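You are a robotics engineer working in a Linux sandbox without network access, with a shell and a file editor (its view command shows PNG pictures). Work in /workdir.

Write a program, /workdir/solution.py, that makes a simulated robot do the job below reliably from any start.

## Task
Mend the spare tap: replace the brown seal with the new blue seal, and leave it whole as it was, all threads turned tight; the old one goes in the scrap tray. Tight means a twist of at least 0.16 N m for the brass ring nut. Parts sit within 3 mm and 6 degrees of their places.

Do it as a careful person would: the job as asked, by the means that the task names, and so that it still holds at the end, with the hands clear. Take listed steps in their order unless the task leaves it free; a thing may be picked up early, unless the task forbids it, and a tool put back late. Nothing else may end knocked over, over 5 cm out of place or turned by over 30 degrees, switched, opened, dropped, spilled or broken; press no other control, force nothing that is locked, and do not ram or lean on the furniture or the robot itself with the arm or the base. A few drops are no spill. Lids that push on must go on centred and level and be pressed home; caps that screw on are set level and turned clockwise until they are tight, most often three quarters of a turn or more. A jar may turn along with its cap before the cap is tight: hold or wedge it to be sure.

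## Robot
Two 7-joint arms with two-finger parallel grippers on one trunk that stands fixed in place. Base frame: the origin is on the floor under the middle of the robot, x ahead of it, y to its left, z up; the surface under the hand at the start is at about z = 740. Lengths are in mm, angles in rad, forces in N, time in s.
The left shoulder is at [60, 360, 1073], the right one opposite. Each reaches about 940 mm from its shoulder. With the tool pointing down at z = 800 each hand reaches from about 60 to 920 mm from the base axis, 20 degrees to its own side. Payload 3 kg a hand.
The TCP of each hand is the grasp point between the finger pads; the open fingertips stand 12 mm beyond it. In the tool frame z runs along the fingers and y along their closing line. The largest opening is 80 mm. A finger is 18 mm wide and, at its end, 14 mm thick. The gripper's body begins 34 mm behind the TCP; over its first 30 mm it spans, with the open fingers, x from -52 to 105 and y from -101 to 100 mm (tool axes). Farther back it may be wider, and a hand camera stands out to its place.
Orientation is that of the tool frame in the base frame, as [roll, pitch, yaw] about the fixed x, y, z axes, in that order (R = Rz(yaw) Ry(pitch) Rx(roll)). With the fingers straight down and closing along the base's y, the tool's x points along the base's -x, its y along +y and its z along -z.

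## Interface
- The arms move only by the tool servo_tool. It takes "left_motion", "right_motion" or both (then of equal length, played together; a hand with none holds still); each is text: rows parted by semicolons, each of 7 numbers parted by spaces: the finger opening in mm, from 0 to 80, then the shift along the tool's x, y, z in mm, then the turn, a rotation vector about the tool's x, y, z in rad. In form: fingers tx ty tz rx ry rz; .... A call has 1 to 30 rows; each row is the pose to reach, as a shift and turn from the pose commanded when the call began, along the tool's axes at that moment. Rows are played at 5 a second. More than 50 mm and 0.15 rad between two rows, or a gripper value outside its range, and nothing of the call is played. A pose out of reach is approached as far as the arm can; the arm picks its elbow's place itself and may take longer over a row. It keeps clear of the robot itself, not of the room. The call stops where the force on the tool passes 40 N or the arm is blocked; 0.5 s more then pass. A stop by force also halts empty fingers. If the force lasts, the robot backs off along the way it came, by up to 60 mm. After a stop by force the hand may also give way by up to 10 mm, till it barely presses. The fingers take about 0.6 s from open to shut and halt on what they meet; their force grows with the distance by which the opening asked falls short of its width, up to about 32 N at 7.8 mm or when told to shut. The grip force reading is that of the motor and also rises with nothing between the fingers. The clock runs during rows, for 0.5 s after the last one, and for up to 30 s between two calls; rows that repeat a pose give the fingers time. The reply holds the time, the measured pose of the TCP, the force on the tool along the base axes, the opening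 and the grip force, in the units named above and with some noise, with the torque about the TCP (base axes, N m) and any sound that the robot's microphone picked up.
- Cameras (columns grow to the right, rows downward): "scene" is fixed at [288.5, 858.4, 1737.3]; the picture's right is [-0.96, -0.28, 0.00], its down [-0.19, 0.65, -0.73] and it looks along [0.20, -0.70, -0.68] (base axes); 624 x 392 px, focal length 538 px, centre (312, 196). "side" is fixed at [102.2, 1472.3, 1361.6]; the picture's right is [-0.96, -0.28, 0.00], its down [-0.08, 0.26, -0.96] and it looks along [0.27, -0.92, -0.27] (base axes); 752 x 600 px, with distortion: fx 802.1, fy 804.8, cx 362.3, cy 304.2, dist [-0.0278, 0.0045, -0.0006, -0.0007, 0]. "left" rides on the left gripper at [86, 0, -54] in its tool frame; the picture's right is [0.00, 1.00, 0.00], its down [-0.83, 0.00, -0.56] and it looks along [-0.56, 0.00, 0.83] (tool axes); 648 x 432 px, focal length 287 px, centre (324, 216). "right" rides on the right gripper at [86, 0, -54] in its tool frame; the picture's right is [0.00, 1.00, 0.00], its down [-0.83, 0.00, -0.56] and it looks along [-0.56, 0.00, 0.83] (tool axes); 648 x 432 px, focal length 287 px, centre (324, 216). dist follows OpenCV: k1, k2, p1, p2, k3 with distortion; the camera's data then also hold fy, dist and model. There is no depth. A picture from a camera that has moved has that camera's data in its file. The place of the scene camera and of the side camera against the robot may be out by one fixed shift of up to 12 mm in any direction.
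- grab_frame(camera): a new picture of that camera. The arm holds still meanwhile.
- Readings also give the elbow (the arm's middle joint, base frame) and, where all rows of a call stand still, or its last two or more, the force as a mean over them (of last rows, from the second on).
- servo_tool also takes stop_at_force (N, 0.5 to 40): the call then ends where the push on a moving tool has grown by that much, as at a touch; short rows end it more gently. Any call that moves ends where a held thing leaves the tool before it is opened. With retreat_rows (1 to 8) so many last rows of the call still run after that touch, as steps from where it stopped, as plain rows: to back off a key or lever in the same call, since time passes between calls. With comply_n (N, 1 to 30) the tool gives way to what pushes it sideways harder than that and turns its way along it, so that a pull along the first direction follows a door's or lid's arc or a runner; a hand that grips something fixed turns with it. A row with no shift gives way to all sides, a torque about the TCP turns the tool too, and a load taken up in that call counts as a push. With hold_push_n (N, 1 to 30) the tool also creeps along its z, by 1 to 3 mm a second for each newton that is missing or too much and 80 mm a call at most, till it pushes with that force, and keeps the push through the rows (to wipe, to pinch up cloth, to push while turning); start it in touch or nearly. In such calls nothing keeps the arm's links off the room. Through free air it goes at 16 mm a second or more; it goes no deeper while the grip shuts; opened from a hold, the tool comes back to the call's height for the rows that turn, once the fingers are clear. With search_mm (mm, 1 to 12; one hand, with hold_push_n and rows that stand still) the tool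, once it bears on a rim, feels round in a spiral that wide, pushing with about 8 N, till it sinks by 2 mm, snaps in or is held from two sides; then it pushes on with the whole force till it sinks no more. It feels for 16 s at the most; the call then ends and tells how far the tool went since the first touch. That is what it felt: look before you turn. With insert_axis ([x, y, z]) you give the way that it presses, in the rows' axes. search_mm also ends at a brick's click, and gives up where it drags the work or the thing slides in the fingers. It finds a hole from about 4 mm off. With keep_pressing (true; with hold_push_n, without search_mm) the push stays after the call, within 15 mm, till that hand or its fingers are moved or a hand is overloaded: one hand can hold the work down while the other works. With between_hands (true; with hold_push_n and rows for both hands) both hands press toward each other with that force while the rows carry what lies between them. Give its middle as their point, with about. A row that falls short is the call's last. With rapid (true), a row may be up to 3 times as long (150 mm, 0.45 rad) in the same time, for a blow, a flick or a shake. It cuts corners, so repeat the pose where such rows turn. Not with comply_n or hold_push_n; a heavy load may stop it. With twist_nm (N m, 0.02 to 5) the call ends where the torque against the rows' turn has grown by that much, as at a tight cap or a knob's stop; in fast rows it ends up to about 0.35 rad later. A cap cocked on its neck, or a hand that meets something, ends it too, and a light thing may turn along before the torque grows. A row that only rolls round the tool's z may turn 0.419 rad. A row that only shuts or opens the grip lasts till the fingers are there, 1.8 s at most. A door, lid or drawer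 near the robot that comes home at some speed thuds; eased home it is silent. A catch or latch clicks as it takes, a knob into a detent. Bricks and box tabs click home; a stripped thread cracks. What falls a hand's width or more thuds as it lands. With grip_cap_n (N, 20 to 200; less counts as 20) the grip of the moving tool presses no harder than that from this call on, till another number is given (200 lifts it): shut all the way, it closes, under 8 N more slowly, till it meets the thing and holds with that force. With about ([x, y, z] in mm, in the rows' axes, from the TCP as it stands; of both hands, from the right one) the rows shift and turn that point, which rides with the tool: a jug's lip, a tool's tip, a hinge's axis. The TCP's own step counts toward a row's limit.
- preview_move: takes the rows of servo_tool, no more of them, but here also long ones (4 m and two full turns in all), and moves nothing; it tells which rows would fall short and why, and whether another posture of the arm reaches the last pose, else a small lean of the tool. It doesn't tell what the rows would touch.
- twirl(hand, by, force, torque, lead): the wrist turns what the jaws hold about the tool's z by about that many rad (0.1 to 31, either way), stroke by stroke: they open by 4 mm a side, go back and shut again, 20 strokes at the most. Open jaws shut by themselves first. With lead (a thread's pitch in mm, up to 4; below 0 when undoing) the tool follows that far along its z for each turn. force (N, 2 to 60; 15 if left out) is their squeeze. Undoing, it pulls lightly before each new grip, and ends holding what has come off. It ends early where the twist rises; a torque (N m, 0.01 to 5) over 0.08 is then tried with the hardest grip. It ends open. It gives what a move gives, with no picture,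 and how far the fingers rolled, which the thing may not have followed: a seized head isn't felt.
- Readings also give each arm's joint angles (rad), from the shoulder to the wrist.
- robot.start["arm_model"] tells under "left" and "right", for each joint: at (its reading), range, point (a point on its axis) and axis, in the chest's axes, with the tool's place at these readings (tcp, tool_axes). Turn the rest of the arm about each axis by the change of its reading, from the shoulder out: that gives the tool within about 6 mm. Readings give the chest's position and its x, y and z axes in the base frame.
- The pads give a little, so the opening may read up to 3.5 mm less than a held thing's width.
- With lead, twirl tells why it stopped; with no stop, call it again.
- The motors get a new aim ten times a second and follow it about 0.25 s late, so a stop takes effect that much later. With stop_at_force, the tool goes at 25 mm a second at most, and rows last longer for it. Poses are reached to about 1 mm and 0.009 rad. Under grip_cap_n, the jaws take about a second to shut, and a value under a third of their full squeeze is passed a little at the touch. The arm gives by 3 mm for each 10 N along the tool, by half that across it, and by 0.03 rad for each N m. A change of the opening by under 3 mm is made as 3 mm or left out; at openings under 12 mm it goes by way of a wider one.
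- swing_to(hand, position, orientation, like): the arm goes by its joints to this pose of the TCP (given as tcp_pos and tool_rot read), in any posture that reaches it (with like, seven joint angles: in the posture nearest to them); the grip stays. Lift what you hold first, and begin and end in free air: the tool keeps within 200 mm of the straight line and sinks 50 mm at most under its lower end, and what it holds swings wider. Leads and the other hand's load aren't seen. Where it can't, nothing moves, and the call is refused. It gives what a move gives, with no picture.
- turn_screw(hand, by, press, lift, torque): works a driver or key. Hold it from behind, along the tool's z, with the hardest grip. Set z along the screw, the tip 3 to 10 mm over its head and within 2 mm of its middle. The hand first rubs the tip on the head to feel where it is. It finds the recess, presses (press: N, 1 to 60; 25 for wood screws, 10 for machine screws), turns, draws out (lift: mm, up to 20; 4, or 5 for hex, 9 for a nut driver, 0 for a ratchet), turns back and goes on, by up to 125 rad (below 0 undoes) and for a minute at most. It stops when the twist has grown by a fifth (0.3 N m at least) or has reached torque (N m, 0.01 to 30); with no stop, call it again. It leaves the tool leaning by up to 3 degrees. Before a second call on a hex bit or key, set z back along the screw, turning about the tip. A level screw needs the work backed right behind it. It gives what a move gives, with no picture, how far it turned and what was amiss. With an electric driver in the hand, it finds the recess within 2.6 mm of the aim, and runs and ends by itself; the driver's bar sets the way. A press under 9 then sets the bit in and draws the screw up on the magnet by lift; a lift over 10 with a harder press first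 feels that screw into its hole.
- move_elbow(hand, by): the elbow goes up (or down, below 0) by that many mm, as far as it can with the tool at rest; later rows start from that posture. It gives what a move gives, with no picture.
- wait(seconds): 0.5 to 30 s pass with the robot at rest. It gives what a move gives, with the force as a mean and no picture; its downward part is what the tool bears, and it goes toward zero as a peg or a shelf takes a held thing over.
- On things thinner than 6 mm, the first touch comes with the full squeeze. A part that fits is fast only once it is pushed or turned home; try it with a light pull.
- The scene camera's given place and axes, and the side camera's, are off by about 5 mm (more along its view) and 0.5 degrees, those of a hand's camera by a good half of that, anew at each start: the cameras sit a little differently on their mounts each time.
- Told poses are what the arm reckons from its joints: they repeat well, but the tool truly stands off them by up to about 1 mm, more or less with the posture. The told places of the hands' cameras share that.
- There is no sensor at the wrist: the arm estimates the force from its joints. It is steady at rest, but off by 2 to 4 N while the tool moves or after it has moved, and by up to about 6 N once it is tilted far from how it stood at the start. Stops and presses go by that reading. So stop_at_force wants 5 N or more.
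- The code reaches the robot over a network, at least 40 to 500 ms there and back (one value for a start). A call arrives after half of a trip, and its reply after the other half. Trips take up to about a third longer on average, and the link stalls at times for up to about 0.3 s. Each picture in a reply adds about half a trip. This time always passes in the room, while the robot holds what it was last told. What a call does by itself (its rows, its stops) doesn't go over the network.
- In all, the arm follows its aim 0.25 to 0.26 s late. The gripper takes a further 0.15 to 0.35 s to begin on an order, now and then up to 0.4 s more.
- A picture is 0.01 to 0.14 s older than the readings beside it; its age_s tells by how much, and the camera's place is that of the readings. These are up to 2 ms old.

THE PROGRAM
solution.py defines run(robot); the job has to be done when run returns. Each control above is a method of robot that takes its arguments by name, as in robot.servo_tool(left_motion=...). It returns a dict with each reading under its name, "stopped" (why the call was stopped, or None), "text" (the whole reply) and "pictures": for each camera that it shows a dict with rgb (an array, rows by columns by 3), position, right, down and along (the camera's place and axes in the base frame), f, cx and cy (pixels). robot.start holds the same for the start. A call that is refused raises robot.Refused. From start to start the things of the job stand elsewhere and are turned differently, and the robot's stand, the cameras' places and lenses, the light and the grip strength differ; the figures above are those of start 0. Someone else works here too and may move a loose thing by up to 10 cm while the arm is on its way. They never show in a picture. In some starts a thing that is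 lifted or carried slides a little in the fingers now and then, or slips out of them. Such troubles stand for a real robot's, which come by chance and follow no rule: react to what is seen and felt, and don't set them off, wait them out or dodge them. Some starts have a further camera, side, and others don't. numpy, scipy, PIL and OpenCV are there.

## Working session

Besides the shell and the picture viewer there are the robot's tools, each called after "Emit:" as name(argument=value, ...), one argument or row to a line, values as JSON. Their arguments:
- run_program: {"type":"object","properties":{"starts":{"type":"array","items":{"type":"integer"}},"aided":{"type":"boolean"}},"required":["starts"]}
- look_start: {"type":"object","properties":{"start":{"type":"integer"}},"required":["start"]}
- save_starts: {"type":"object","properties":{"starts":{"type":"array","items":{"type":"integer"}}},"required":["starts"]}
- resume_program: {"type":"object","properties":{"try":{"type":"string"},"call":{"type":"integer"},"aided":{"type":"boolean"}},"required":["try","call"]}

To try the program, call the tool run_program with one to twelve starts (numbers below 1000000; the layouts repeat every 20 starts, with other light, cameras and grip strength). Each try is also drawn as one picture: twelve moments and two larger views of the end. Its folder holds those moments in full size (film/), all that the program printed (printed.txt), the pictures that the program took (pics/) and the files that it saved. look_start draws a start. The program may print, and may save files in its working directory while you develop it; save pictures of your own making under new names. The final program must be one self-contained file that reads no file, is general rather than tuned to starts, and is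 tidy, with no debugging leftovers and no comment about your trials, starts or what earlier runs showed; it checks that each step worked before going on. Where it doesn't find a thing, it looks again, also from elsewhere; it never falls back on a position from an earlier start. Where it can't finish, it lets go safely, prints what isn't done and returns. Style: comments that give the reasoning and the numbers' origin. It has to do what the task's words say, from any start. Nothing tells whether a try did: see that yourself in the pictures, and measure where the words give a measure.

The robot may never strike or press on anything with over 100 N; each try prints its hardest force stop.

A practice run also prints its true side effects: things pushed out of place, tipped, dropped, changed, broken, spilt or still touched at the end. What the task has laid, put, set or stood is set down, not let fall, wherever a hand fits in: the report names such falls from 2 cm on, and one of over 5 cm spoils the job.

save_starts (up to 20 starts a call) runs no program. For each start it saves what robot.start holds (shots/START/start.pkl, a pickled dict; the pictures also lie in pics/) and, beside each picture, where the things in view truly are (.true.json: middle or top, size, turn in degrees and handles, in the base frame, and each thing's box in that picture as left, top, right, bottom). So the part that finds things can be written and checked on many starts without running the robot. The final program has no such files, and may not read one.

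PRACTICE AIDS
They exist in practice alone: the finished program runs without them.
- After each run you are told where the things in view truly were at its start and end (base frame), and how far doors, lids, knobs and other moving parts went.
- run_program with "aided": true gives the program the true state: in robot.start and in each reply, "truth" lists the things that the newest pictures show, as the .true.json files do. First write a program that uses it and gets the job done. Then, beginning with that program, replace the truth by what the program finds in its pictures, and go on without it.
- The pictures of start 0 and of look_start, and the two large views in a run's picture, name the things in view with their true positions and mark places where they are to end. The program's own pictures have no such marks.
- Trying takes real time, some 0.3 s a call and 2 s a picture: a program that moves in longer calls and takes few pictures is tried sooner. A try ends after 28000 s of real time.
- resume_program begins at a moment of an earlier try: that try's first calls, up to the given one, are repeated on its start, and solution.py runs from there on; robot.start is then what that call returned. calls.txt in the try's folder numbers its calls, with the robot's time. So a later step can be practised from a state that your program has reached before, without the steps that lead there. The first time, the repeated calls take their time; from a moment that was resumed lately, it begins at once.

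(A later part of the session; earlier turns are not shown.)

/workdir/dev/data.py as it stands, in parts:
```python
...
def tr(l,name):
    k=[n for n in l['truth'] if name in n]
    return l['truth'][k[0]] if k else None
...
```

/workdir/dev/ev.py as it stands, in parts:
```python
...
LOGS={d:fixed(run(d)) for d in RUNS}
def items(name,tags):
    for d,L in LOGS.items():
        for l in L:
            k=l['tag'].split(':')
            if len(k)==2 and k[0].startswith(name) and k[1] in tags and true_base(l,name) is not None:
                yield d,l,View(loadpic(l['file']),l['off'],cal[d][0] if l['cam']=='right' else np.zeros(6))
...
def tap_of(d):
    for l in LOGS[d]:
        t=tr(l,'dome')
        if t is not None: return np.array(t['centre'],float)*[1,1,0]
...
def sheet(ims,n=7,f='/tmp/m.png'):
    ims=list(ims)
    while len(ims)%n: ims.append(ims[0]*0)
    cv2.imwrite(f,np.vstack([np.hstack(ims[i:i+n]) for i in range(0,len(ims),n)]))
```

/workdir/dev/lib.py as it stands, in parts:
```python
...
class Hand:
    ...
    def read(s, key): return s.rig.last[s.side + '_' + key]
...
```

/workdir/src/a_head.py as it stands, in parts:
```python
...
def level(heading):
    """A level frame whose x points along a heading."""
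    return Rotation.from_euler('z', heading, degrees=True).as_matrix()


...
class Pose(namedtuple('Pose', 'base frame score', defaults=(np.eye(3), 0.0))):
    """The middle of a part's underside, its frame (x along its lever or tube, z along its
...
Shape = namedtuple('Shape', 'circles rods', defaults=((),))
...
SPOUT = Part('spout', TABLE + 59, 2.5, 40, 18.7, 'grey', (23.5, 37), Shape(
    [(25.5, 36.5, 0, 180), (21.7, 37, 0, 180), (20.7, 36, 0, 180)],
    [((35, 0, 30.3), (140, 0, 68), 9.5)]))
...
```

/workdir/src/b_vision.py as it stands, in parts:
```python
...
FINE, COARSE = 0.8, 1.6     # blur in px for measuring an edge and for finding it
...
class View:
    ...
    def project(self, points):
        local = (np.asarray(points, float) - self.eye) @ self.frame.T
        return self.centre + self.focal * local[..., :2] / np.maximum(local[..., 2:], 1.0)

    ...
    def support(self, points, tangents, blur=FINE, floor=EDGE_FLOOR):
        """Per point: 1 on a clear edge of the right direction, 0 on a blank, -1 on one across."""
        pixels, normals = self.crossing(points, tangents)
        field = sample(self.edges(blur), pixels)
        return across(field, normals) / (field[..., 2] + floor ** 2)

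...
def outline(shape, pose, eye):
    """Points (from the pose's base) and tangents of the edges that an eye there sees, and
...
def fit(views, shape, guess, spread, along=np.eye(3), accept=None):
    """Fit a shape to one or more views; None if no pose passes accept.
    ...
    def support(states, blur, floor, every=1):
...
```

View /tmp/m.png

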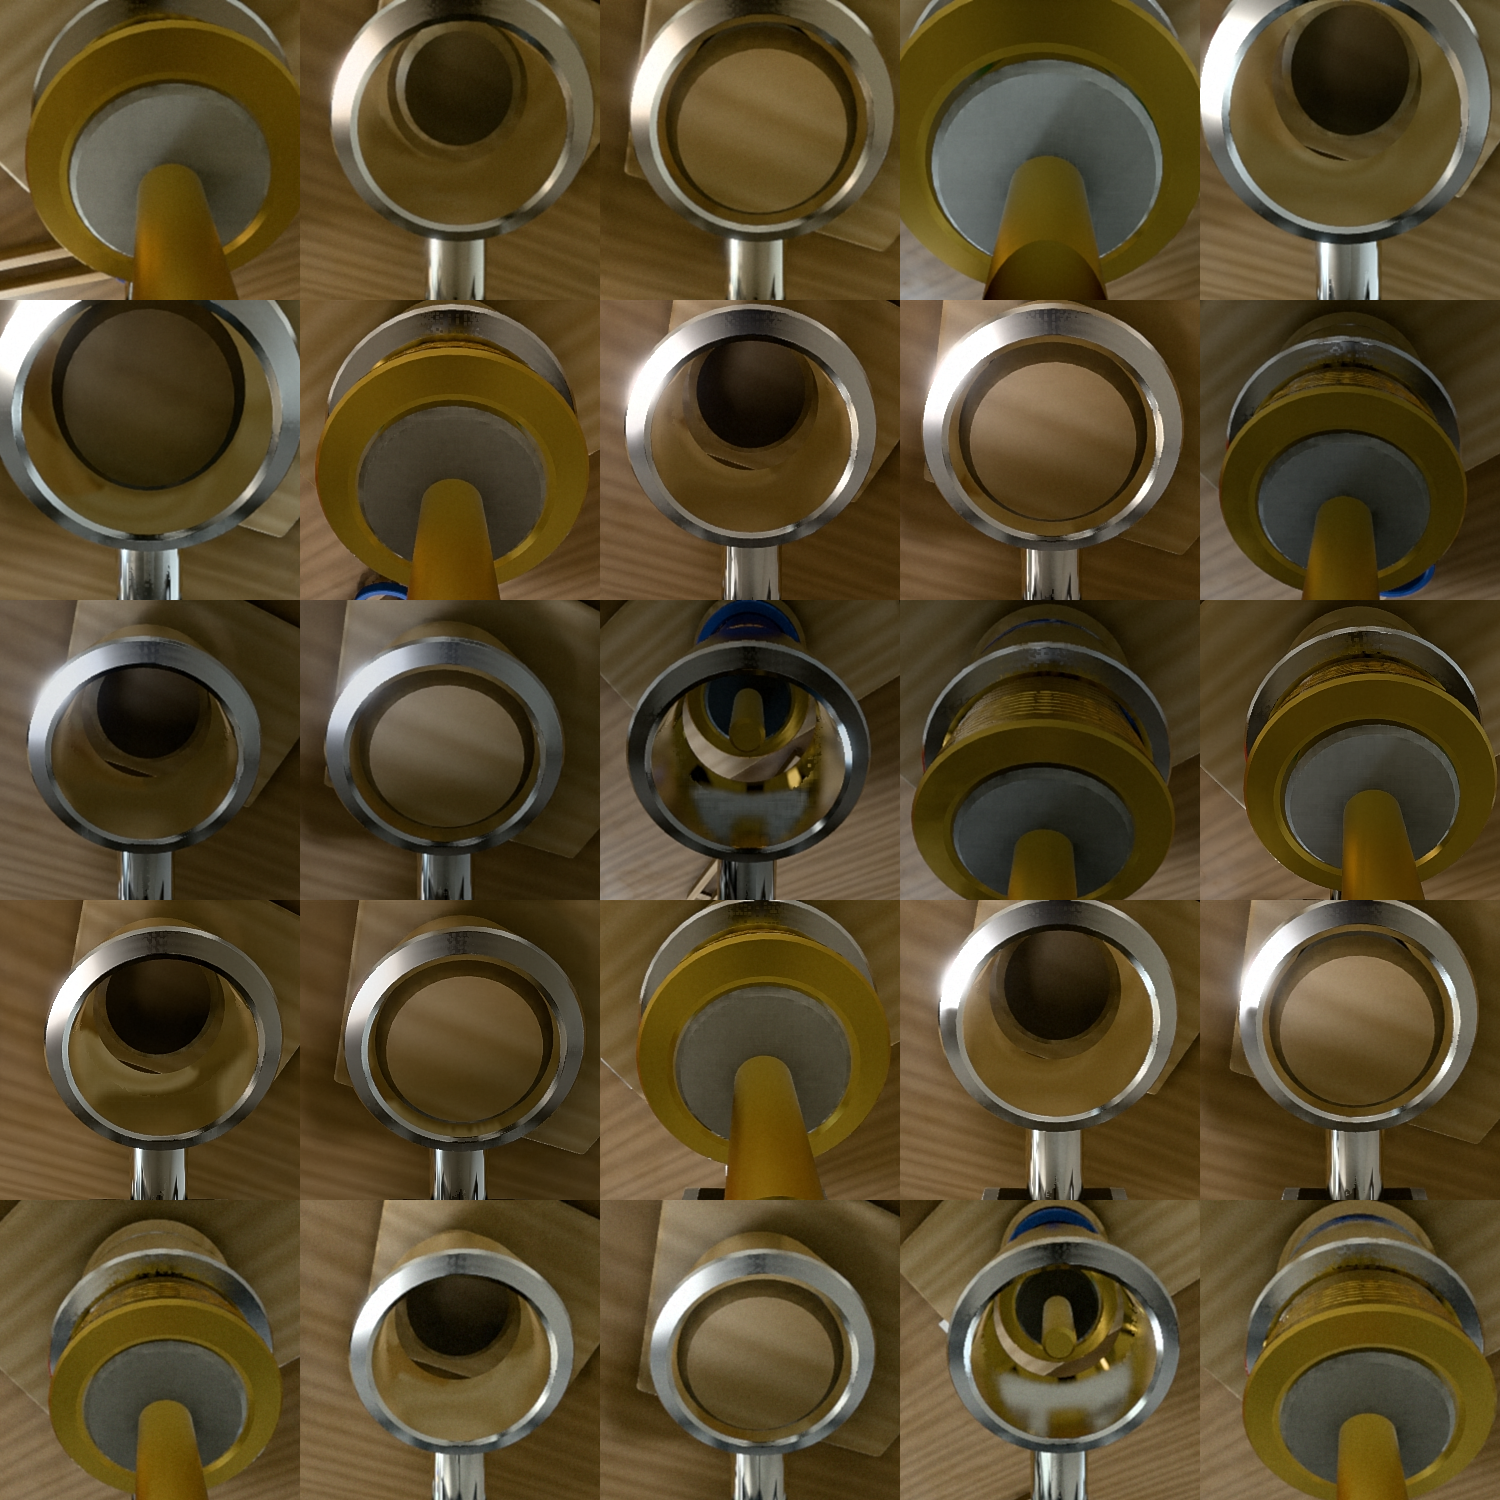

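```bash
cd /workdir && cat > /tmp/t3.py <<'E'
exec(open('/workdir/dev/ev.py').read())
def tp(l):
    t=tr(l,'swivel'); F=level(t['yaw'])@Rotation.from_euler('y',t['tilt'],degrees=True).as_matrix()
    return Pose(np.array(t['centre'],float)-F@[78,0,41.5],F)
D=list(items('swivel',('lifted','carried','peg1','peg2','lifted2','back','hover')))
C=SPOUT.shape.circles; Rr=SPOUT.shape.rods
C1=[(r,h-1,a,b) for r,h,a,b in C]
shapes={'old':SPOUT.shape,'low':Shape(C1,Rr),'bot1':Shape(C1+[(20.7,0.5,100,180)],Rr),'bot2':Shape(C1+[(20.7,1.5,100,180)],Rr),'bot3':Shape(C1+[(20.7,1,120,180)]*2,Rr)}
import collections
for name,sh in shapes.items():
    R=collections.defaultdict(list); rng=np.random.default_rng(0)
    for d,l,v in D:
        p=tp(l); A=level(p.heading); dt=rng.choice([-3,3]); Q=Rotation.from_rotvec(A[:,1]*np.radians(dt)).as_matrix()
        g=Pose(l['at']+Q@(p.base-l['at'])+rng.normal(size=3),Q@p.frame)
        f=fit([v],sh,g,(4,2,6,2,8,4),A)
        tag=l['tag'].split(':')[1]; tag={'lifted':'free','carried':'free','peg1':'free','lifted2':'free','back':'free','peg2':'over peg','hover':'over post'}.get(tag,tag)
        e=np.degrees(A.T@(f.axis-p.axis))[:2]
        R[tag].append([*(A.T@(f.base-p.base)),*e,e[0]/dt,f.score])
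    print(name)
    for k,r in R.items(): r=np.array(r); print('  %-10s'%k,len(r),np.median(r,0),r.std(0))
E
python /tmp/t3.py
```

```text
old
  free       41 [ 0.38 -0.13 -1.22 -0.13  0.17  0.06  0.73] [0.8  0.87 1.2  0.86 0.44 0.29 0.06]
  over peg   11 [ 0.68 -0.39 -1.11 -0.29  0.19  0.1   0.73] [1.06 0.69 1.34 1.49 0.19 0.51 0.06]
  over post  4 [ 0.93 -0.37 -2.11 -0.26  0.31 -0.09  0.64] [1.09 0.32 0.9  0.99 0.57 0.33 0.09]
low
  free       41 [ 0.38 -0.13 -0.17 -0.31  0.21  0.05  0.72] [0.79 0.83 1.17 0.97 0.36 0.36 0.06]
  over peg   11 [ 0.68 -0.4  -0.12 -0.39  0.21  0.13  0.72] [1.17 0.69 1.45 1.61 0.26 0.55 0.06]
  over post  4 [ 1.51 -0.34 -1.91 -1.42  0.27 -0.47  0.72] [0.61 0.45 0.94 0.45 0.28 0.15 0.04]
bot1
  free       41 [ 0.53 -0.24 -0.18 -0.32  0.25  0.05  0.7 ] [0.91 0.8  1.22 0.88 0.29 0.33 0.07]
  over peg   11 [ 0.52 -0.39 -0.05 -0.16  0.18  0.02  0.68] [1.18 0.69 1.44 1.65 0.26 0.56 0.07]
  over post  4 [ 2.09 -0.29 -2.41 -1.36  0.14 -0.45  0.67] [0.77 0.39 1.13 0.36 0.38 0.12 0.02]
bot2
  free       41 [ 0.01 -0.22  0.03  0.38  0.27  0.09  0.7 ] [0.92 0.78 1.27 0.93 0.29 0.31 0.07]
  over peg   11 [ 0.07 -0.38  0.15  0.41  0.2  -0.06  0.68] [1.29 0.69 1.48 1.85 0.29 0.6  0.07]
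  over post  4 [ 1.79 -0.38 -2.23 -0.74  0.28 -0.25  0.67] [0.78 0.42 1.13 0.37 0.25 0.12 0.02]
bot3
  free       41 [ 0.28 -0.24 -0.09  0.06  0.26  0.03  0.68] [0.73 0.81 1.2  0.64 0.34 0.21 0.06]
  over peg   11 [ 0.29 -0.36  0.02  0.03  0.19  0.02  0.65] [0.8  0.67 1.37 1.1  0.69 0.36 0.07]
  over post  4 [ 1.78 -0.45 -1.99 -1.71  0.28 -0.57  0.71] [0.89 0.46 1.23 0.7  0.22 0.23 0.12]
```

```bash
cd /workdir && awk '/blue seal leant/,/search.*slip|found slip/' runs/041_start14/out.txt | cut -c1-260; cat > /tmp/t4.py <<'E'
exec(open('/workdir/dev/ev.py').read())
D=[x for x in items('swivel',('hover','seat','done')) ]+[x for x in items('brown',('above','near'))][:4]+[x for x in items('swivel',('lifted',))][:2]
ims=[]
for d,l,v in D:
    if '14' in d or 'brown' in l['tag'] or 'lifted' in l['tag'] or ('hover' in l['tag']):
        c=v.project(tap_of(d)+[0,0,840]).astype(int); im=np.pad(v.rgb[:,:,::-1],((200,200),(200,200),(0,0)))[c[1]+200-90:c[1]+200+90,c[0]+200-90:c[0]+200+90]
        im=cv2.resize((255*(im/255)**0.6).astype(np.uint8),(360,360),interpolation=cv2.INTER_CUBIC); cv2.putText(im,d[-7:]+l['tag'],(3,15),0,0.5,(0,255,255)); ims.append(im)
sheet(ims,4)
E
python /tmp/t4.py
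```

```text
   blue seal leant    in hand [7.6  0.26 9.1 ] tilt 5 yaw -80.0 gap 49.5 33.9
seat         t=378 [ 684.7 -106.5  837.2] [-90.17   0.1   59.99] F [ 1.7  0.3 -1. ] gap 49.5 33.9 stopped in row 6 (right hand): the force on the tool changed by as much as was asked; the  ['stops so far: 4, the hardest at 54 N']
   blue [  0.   0. 803.] 0
   found [-74. -27. 791.] -160.0
   swivel  regrip   in hand [-15.5   -0.04  -0.9 ] tilt 3 yaw -160.0 gap 18.6 33.8
   swivel  lifted2  in hand [-16.27   0.32  -0.6 ] tilt 3 yaw -160.0 gap 18.6 33.9
   swivel  back     in hand [-16.18  -0.33  -2.2 ] tilt 1 yaw 146.0 gap 18.6 34.3
   swivel  hover    in hand [-15.15   0.02  -1.7 ] tilt 1 yaw 145.0 gap 18.6 34.0
   centre [-0.06 -0.15 -0.  ]
   touch [633.4 -63.4 846.8] [ 0.8  1.3 -2.3]
search       t=432 [629.6 -66.1 844.7] [148.47  -0.32  -3.44] F [-3.5  1.9  4.2] gap 18.6 33.7  ['the right tool went since the first touch: [-3.6, -2.5, -2.0]', 'stops so far: 4, the hardest at 54 N']
   touch [629.6 -66.1 845. ] [-1.3  3.4 -1.1]
search       t=450 [631.6 -61.2 843.9] [144.29  -0.21  -3.9 ] F [2.1 0.9 2.5] gap 18.6 33.4  ['the right tool went since the first touch: [1.9, 4.9, -0.7]', 'stops so far: 4, the hardest at 54 N']
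   touch [631.5 -61.4 844.1] [ 1.2  0.9 -2.2]
search       t=468 [631.9 -57.1 843. ] [141.36   0.49  -3.78] F [ 1.6 -3.7  7.2] gap 18.9 33.4  ['the right tool went since the first touch: [0.2, 4.3, -1.1]', 'stops so far: 4, the hardest at 54 N']
spout down   t=468 [631.9 -57.1 843. ] [141.36   0.49  -3.78] F [ 1.6 -3.7  7.2] gap 18.9 33.4  ['the right tool went since the first touch: [0.2, 4.3, -1.1]', 'stops so far: 4, the hardest at 54 N']
   swivel  seat     in hand [-10.76   0.79  -3.  ] tilt 2 yaw 142.0 gap 18.9 33.4
OFF [-2.5  1.3 -4.1] t=472 [629.4 -55.8 935.9] [141.92   0.32  -4.3 ] F [ 0.3  0.1 -0.6] gap 44.7 0.1  ['stops so far: 4, the hardest at 54 N']
   spout [-62.  49. 846.] 142.0 2
OFF [-2.   1.1 -5.1] t=475 [ 533.  -198.9  934.9] [90.22  0.32 -0.23] F [ 0.6 -0.5  0.3] gap 69.9 0.1  ['stops so far: 4, the hardest at 54 N']
   found slip [0. 1. 0.] -86.0
```

View /tmp/m.png

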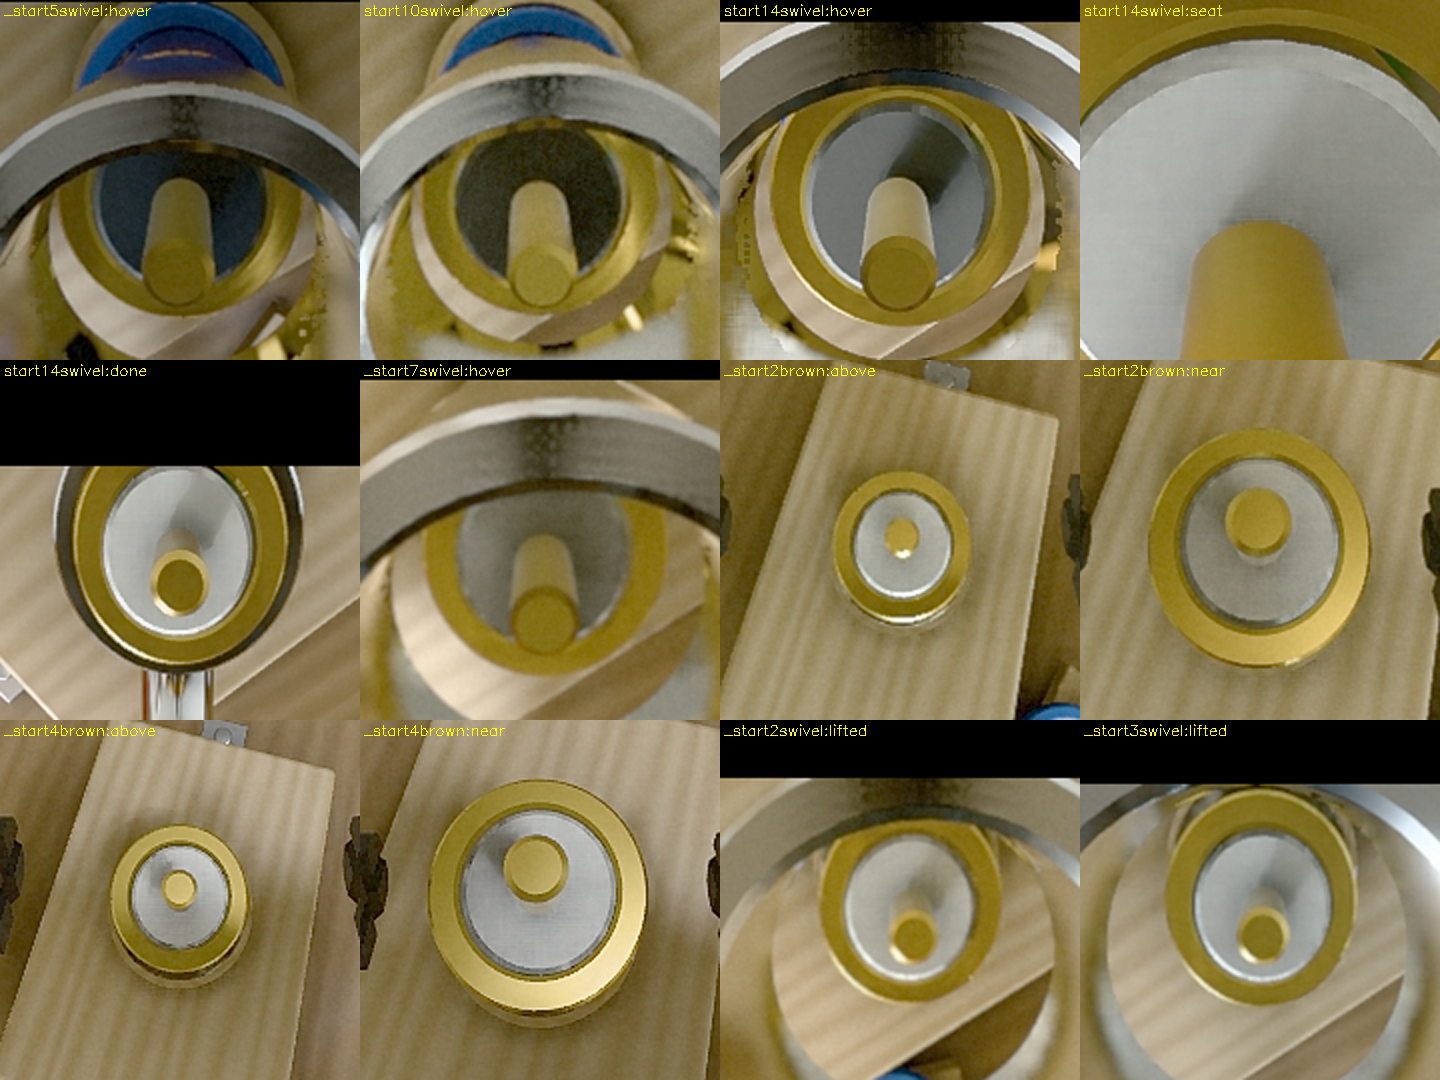

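```bash
cd /workdir && cat > /tmp/t5.py <<'E'
exec(open('/workdir/dev/ev.py').read())
def prof(D,ref,z,rs):
    out=np.zeros(len(rs))
    for d,l,v in D:
        sh=Shape([(13.4,854,0,180),(19.5,853.5,60,180)]) if ref==0 else Shape([(17.7,782,0,180)])
        c=tap_of(d)+(np.array([80,-180,0]) if ref else 0)
        p=fit([v],sh,Pose(c),(2,2,0,0,0,0))
        for i,r in enumerate(rs):
            P,T,_=outline(Shape([(r,z,60,180)]),p,v.eye); out[i]+=v.support(p.base+P,T,FINE,0.6).mean()/len(D)
    return [(round(float(r),1),round(float(o),2)) for r,o,a,b in zip(rs[1:],out[1:],out,out[2:]) if o>a and o>b and o>0.2]
D=list(items('swivel',('lifted','hover','done')))
print(prof(D,0,854,np.arange(10,22,0.1))); print(prof(D,0,883,np.arange(2,6,0.1)))
print(prof(list(items('swivel',('peg2','pegged'))),1,782,np.arange(14,22,0.1)))
for nm,sh,tags,off in [('post',Shape([(13.4,854,60,180),(19.6,853.5,90,180),(4,882.5,0,180)]),('lifted','hover'),0),('peg',Shape([(17.7,782,60,180)]),('peg1','peg2'),np.array([80,-180,0])),('peg',Shape([(17.7,782,0,180)]),('peg1','peg2'),np.array([80,-180,0]))]:
  for tag in tags:
    R=[]
    for d,l,v in items('swivel',(tag,)):
        t=tr(l,'swivel'); F=level(t['yaw'])@Rotation.from_euler('y',t['tilt'],degrees=True).as_matrix(); tp=Pose(np.array(t['centre'],float)-F@[78,0,41.5],F); A=level(t['yaw'])
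        S=Shape([(r,h-1,a,b) for r,h,a,b in SPOUT.shape.circles]+[(20.7,1,120,180)]*2,SPOUT.shape.rods)
        s=fit([v],S,tp,(3,2,4,2,6,4),A)
        c=tap_of(d)+off; p=fit([v],sh,Pose(c+[2,-2,0]),(5,5,0,0,0,0))
        R.append([*(A.T@(p.base-c))[:2],*(A.T@((p.base-c)-(s.base-tp.base)))[:2],p.score])
    R=np.array(R); print(nm,tag,len(R),np.median(R,0),R.std(0),R[:,4].min())
E
python /tmp/t5.py
```

```text
[(14.1, 0.59), (19.5, 0.52)]
[(3.6, 0.44)]
[(17.9, 0.38)]
post lifted 11 [ 1.16 -0.15  0.57  0.17  0.75] [0.73 0.7  0.35 0.32 0.05] 0.6513992782753346
post hover 4 [ 0.93 -0.18 -0.95 -0.17  0.53] [0.13 0.65 1.38 0.52 0.06] 0.47503219390390744
peg peg1 11 [2.52 0.1  2.39 0.35 0.46] [1.16 0.7  1.17 0.85 0.07] 0.26124353430656233
peg peg2 11 [1.02 0.07 0.74 0.55 0.76] [0.38 0.67 0.38 0.37 0.07] 0.6724764646646472
peg peg1 11 [ 2.4  -0.24  1.57 -0.26  0.39] [0.97 1.24 0.84 1.03 0.07] 0.2374815128663634
peg peg2 11 [1.02 0.08 0.75 0.53 0.64] [0.45 0.66 0.35 0.37 0.09] 0.5386121858038428
```

```bash
cd /workdir && cat > /tmp/t6.py <<'E'
exec(open('/workdir/dev/ev.py').read())
def scan(tags,off,zs,rs,arc):
  for z in zs:
    line=[]
    for r in rs:
        E=[];S=[]
        for d in LOGS:
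            vs=[v for dd,l,v in ALL[tags] if dd==d]
            if len(vs)<2: continue
            c=tap_of(d)+off; p=fit(vs,Shape([(r,z,arc,180)]),Pose(c),(2,2,0,0,0,0)); E.append(level(200 if np.any(off) else 145).T@(p.base-c)); S.append(p.score)
        line.append('r%.1f %.2f %s'%(r,np.mean(S),np.round(np.mean(E,0)[:2],1)))
    print(z,' | '.join(line))
ALL={t:list(items('swivel',t)) for t in [('peg2','pegged','parked'),('lifted','hover','done','grip')]}
scan(('peg2','pegged','parked'),np.array([80,-180,0]),(781,782,783,784,785,786),(17,17.5,18),0)
scan(('lifted','hover','done','grip'),0,(853,854,855,856,857),(13,13.5,14),60)
scan(('lifted','hover','done','grip'),0,(852,853,854,855,856),(19,19.5,20),90)
E
python /tmp/t6.py
```

```text
781 r17.0 0.34 [ 0.9 -0.8] | r17.5 0.50 [ 1.1 -0.1] | r18.0 0.59 [ 1.1 -0.1]
782 r17.0 0.36 [0.6 0. ] | r17.5 0.58 [ 0.9 -0.2] | r18.0 0.59 [ 1.  -0.1]
783 r17.0 0.42 [0.5 0. ] | r17.5 0.63 [ 0.7 -0.1] | r18.0 0.63 [1.3 0. ]
784 r17.0 0.50 [ 0.4 -0.1] | r17.5 0.66 [ 0.5 -0.1] | r18.0 0.56 [ 0.9 -0. ]
785 r17.0 0.61 [ 0.3 -0.2] | r17.5 0.70 [ 0.4 -0.1] | r18.0 0.53 [0.8 0.1]
786 r17.0 0.73 [ 0.  -0.1] | r17.5 0.63 [0. 0.] | r18.0 0.54 [-0.3  0.6]
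853 r13.0 0.41 [ 2.1 -0.1] | r13.5 0.49 [ 1.7 -0.2] | r14.0 0.55 [ 1.3 -0.3]
854 r13.0 0.47 [1.8 0.3] | r13.5 0.54 [ 1.5 -0.1] | r14.0 0.59 [ 1.  -0.1]
855 r13.0 0.50 [1.6 0.1] | r13.5 0.58 [ 1.1 -0.1] | r14.0 0.61 [0.6 0.1]
856 r13.0 0.52 [1.  0.2] | r13.5 0.58 [ 0.5 -0.1] | r14.0 0.60 [ 0.2 -0. ]
857 r13.0 0.52 [0.3 0.1] | r13.5 0.57 [-0.2 -0.1] | r14.0 0.55 [-0.1  0.1]
852 r19.0 0.42 [ 1.7 -0.3] | r19.5 0.46 [1.5 0. ] | r20.0 0.48 [1.  0.1]
853 r19.0 0.44 [ 1.6 -0. ] | r19.5 0.48 [1.3 0.1] | r20.0 0.51 [ 0.9 -0.2]
854 r19.0 0.50 [ 1.4 -0.2] | r19.5 0.53 [ 0.9 -0.1] | r20.0 0.56 [ 0.4 -0.1]
855 r19.0 0.57 [0.9 0. ] | r19.5 0.61 [0.4 0. ] | r20.0 0.62 [-0.2  0. ]
856 r19.0 0.60 [0.6 0. ] | r19.5 0.61 [-0.2  0. ] | r20.0 0.59 [-0.7 -0. ]
```

```bash
cd /workdir && cat >> /tmp/t6.py <<'E'
E
sed -i '/^scan/d' /tmp/t6.py; cat >> /tmp/t6.py <<'E'
scan(('peg2','pegged','parked'),np.array([80,-180,0]),(785.5,786,786.5,787),(16.5,16.8,17.1),0)
scan(('peg2','pegged','parked'),np.array([80,-180,0]),(782,783,784),(19,19.5,20),90)
for nm,sh,tags,off in [('post',Shape([(14,856,60,180),(19.5,855.5,90,180),(3.6,883,0,180)]),('lifted','hover'),0),('post',Shape([(14,856,60,180),(19.5,855.5,90,180)]),('lifted','hover'),0),('peg',Shape([(16.9,786,60,180)]),('peg1','peg2'),np.array([80,-180,0]))]:
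  for tag in tags:
    R=[]
    for d,l,v in items('swivel',(tag,)):
        t=tr(l,'swivel'); F=level(t['yaw'])@Rotation.from_euler('y',t['tilt'],degrees=True).as_matrix(); tp=Pose(np.array(t['centre'],float)-F@[78,0,41.5],F); A=level(t['yaw'])
        S=Shape([(r,h-1,a,b) for r,h,a,b in SPOUT.shape.circles]+[(20.7,1,120,180)]*2,SPOUT.shape.rods)
        s=fit([v],S,tp,(3,2,4,2,6,4),A)
        c=tap_of(d)+off; p=fit([v],sh,Pose(c+[2,-2,0]),(5,5,0,0,0,0))
        R.append([*(A.T@(p.base-c))[:2],*(A.T@((p.base-c)-(s.base-tp.base)))[:2],p.score,tp.base[2]])
    R=np.array(R); print(nm,tag,len(R),np.median(R,0),R.std(0),R[:,4].min())
E
python /tmp/t6.py
```

```text
785.5 r16.5 0.40 [ 0.  -0.4] | r16.8 0.54 [ 0.1 -0.2] | r17.1 0.71 [ 0.1 -0.1]
786 r16.5 0.44 [ 0.  -0.1] | r16.8 0.60 [-0.  -0.2] | r17.1 0.75 [ 0.  -0.1]
786.5 r16.5 0.47 [-0.2  0. ] | r16.8 0.68 [-0.2 -0.1] | r17.1 0.76 [-0.1 -0.1]
787 r16.5 0.53 [-0.3  0. ] | r16.8 0.74 [-0.3 -0.1] | r17.1 0.72 [-0.2 -0.1]
782 r19.0 0.57 [0.2 0.8] | r19.5 0.57 [-0.1  0.6] | r20.0 0.55 [-0.6  0.5]
783 r19.0 0.60 [0. 1.] | r19.5 0.59 [-0.9  0.6] | r20.0 0.57 [-0.8  0.3]
784 r19.0 0.63 [-0.7  0.7] | r19.5 0.59 [-1.1  0.5] | r20.0 0.58 [-1.3  0.3]
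post lifted 11 [  0.32  -0.11  -0.15   0.31   0.83 903.5 ] [0.54 0.6  0.46 0.38 0.07 0.64] 0.678975740754654
post hover 4 [  0.21   0.02  -1.49  -0.11   0.6  863.87] [0.27 0.42 1.46 0.51 0.04 5.53] 0.5292435106903601
post lifted 11 [  0.18  -0.19  -0.32   0.19   0.85 903.5 ] [0.51 0.55 0.46 0.42 0.08 0.64] 0.6588936260009838
post hover 4 [  0.19   0.02  -1.65  -0.09   0.68 863.87] [0.2  0.4  1.42 0.51 0.03 5.53] 0.6665940560932496
peg peg1 11 [  2.12  -0.02   2.01   0.34   0.44 828.5 ] [1.21 0.7  1.15 0.54 0.06 0.7 ] 0.32285204175020626
peg peg2 11 [ -0.     0.02  -0.23   0.44   0.75 790.5 ] [0.33 0.64 0.44 0.34 0.06 0.73] 0.7006025033745923
```

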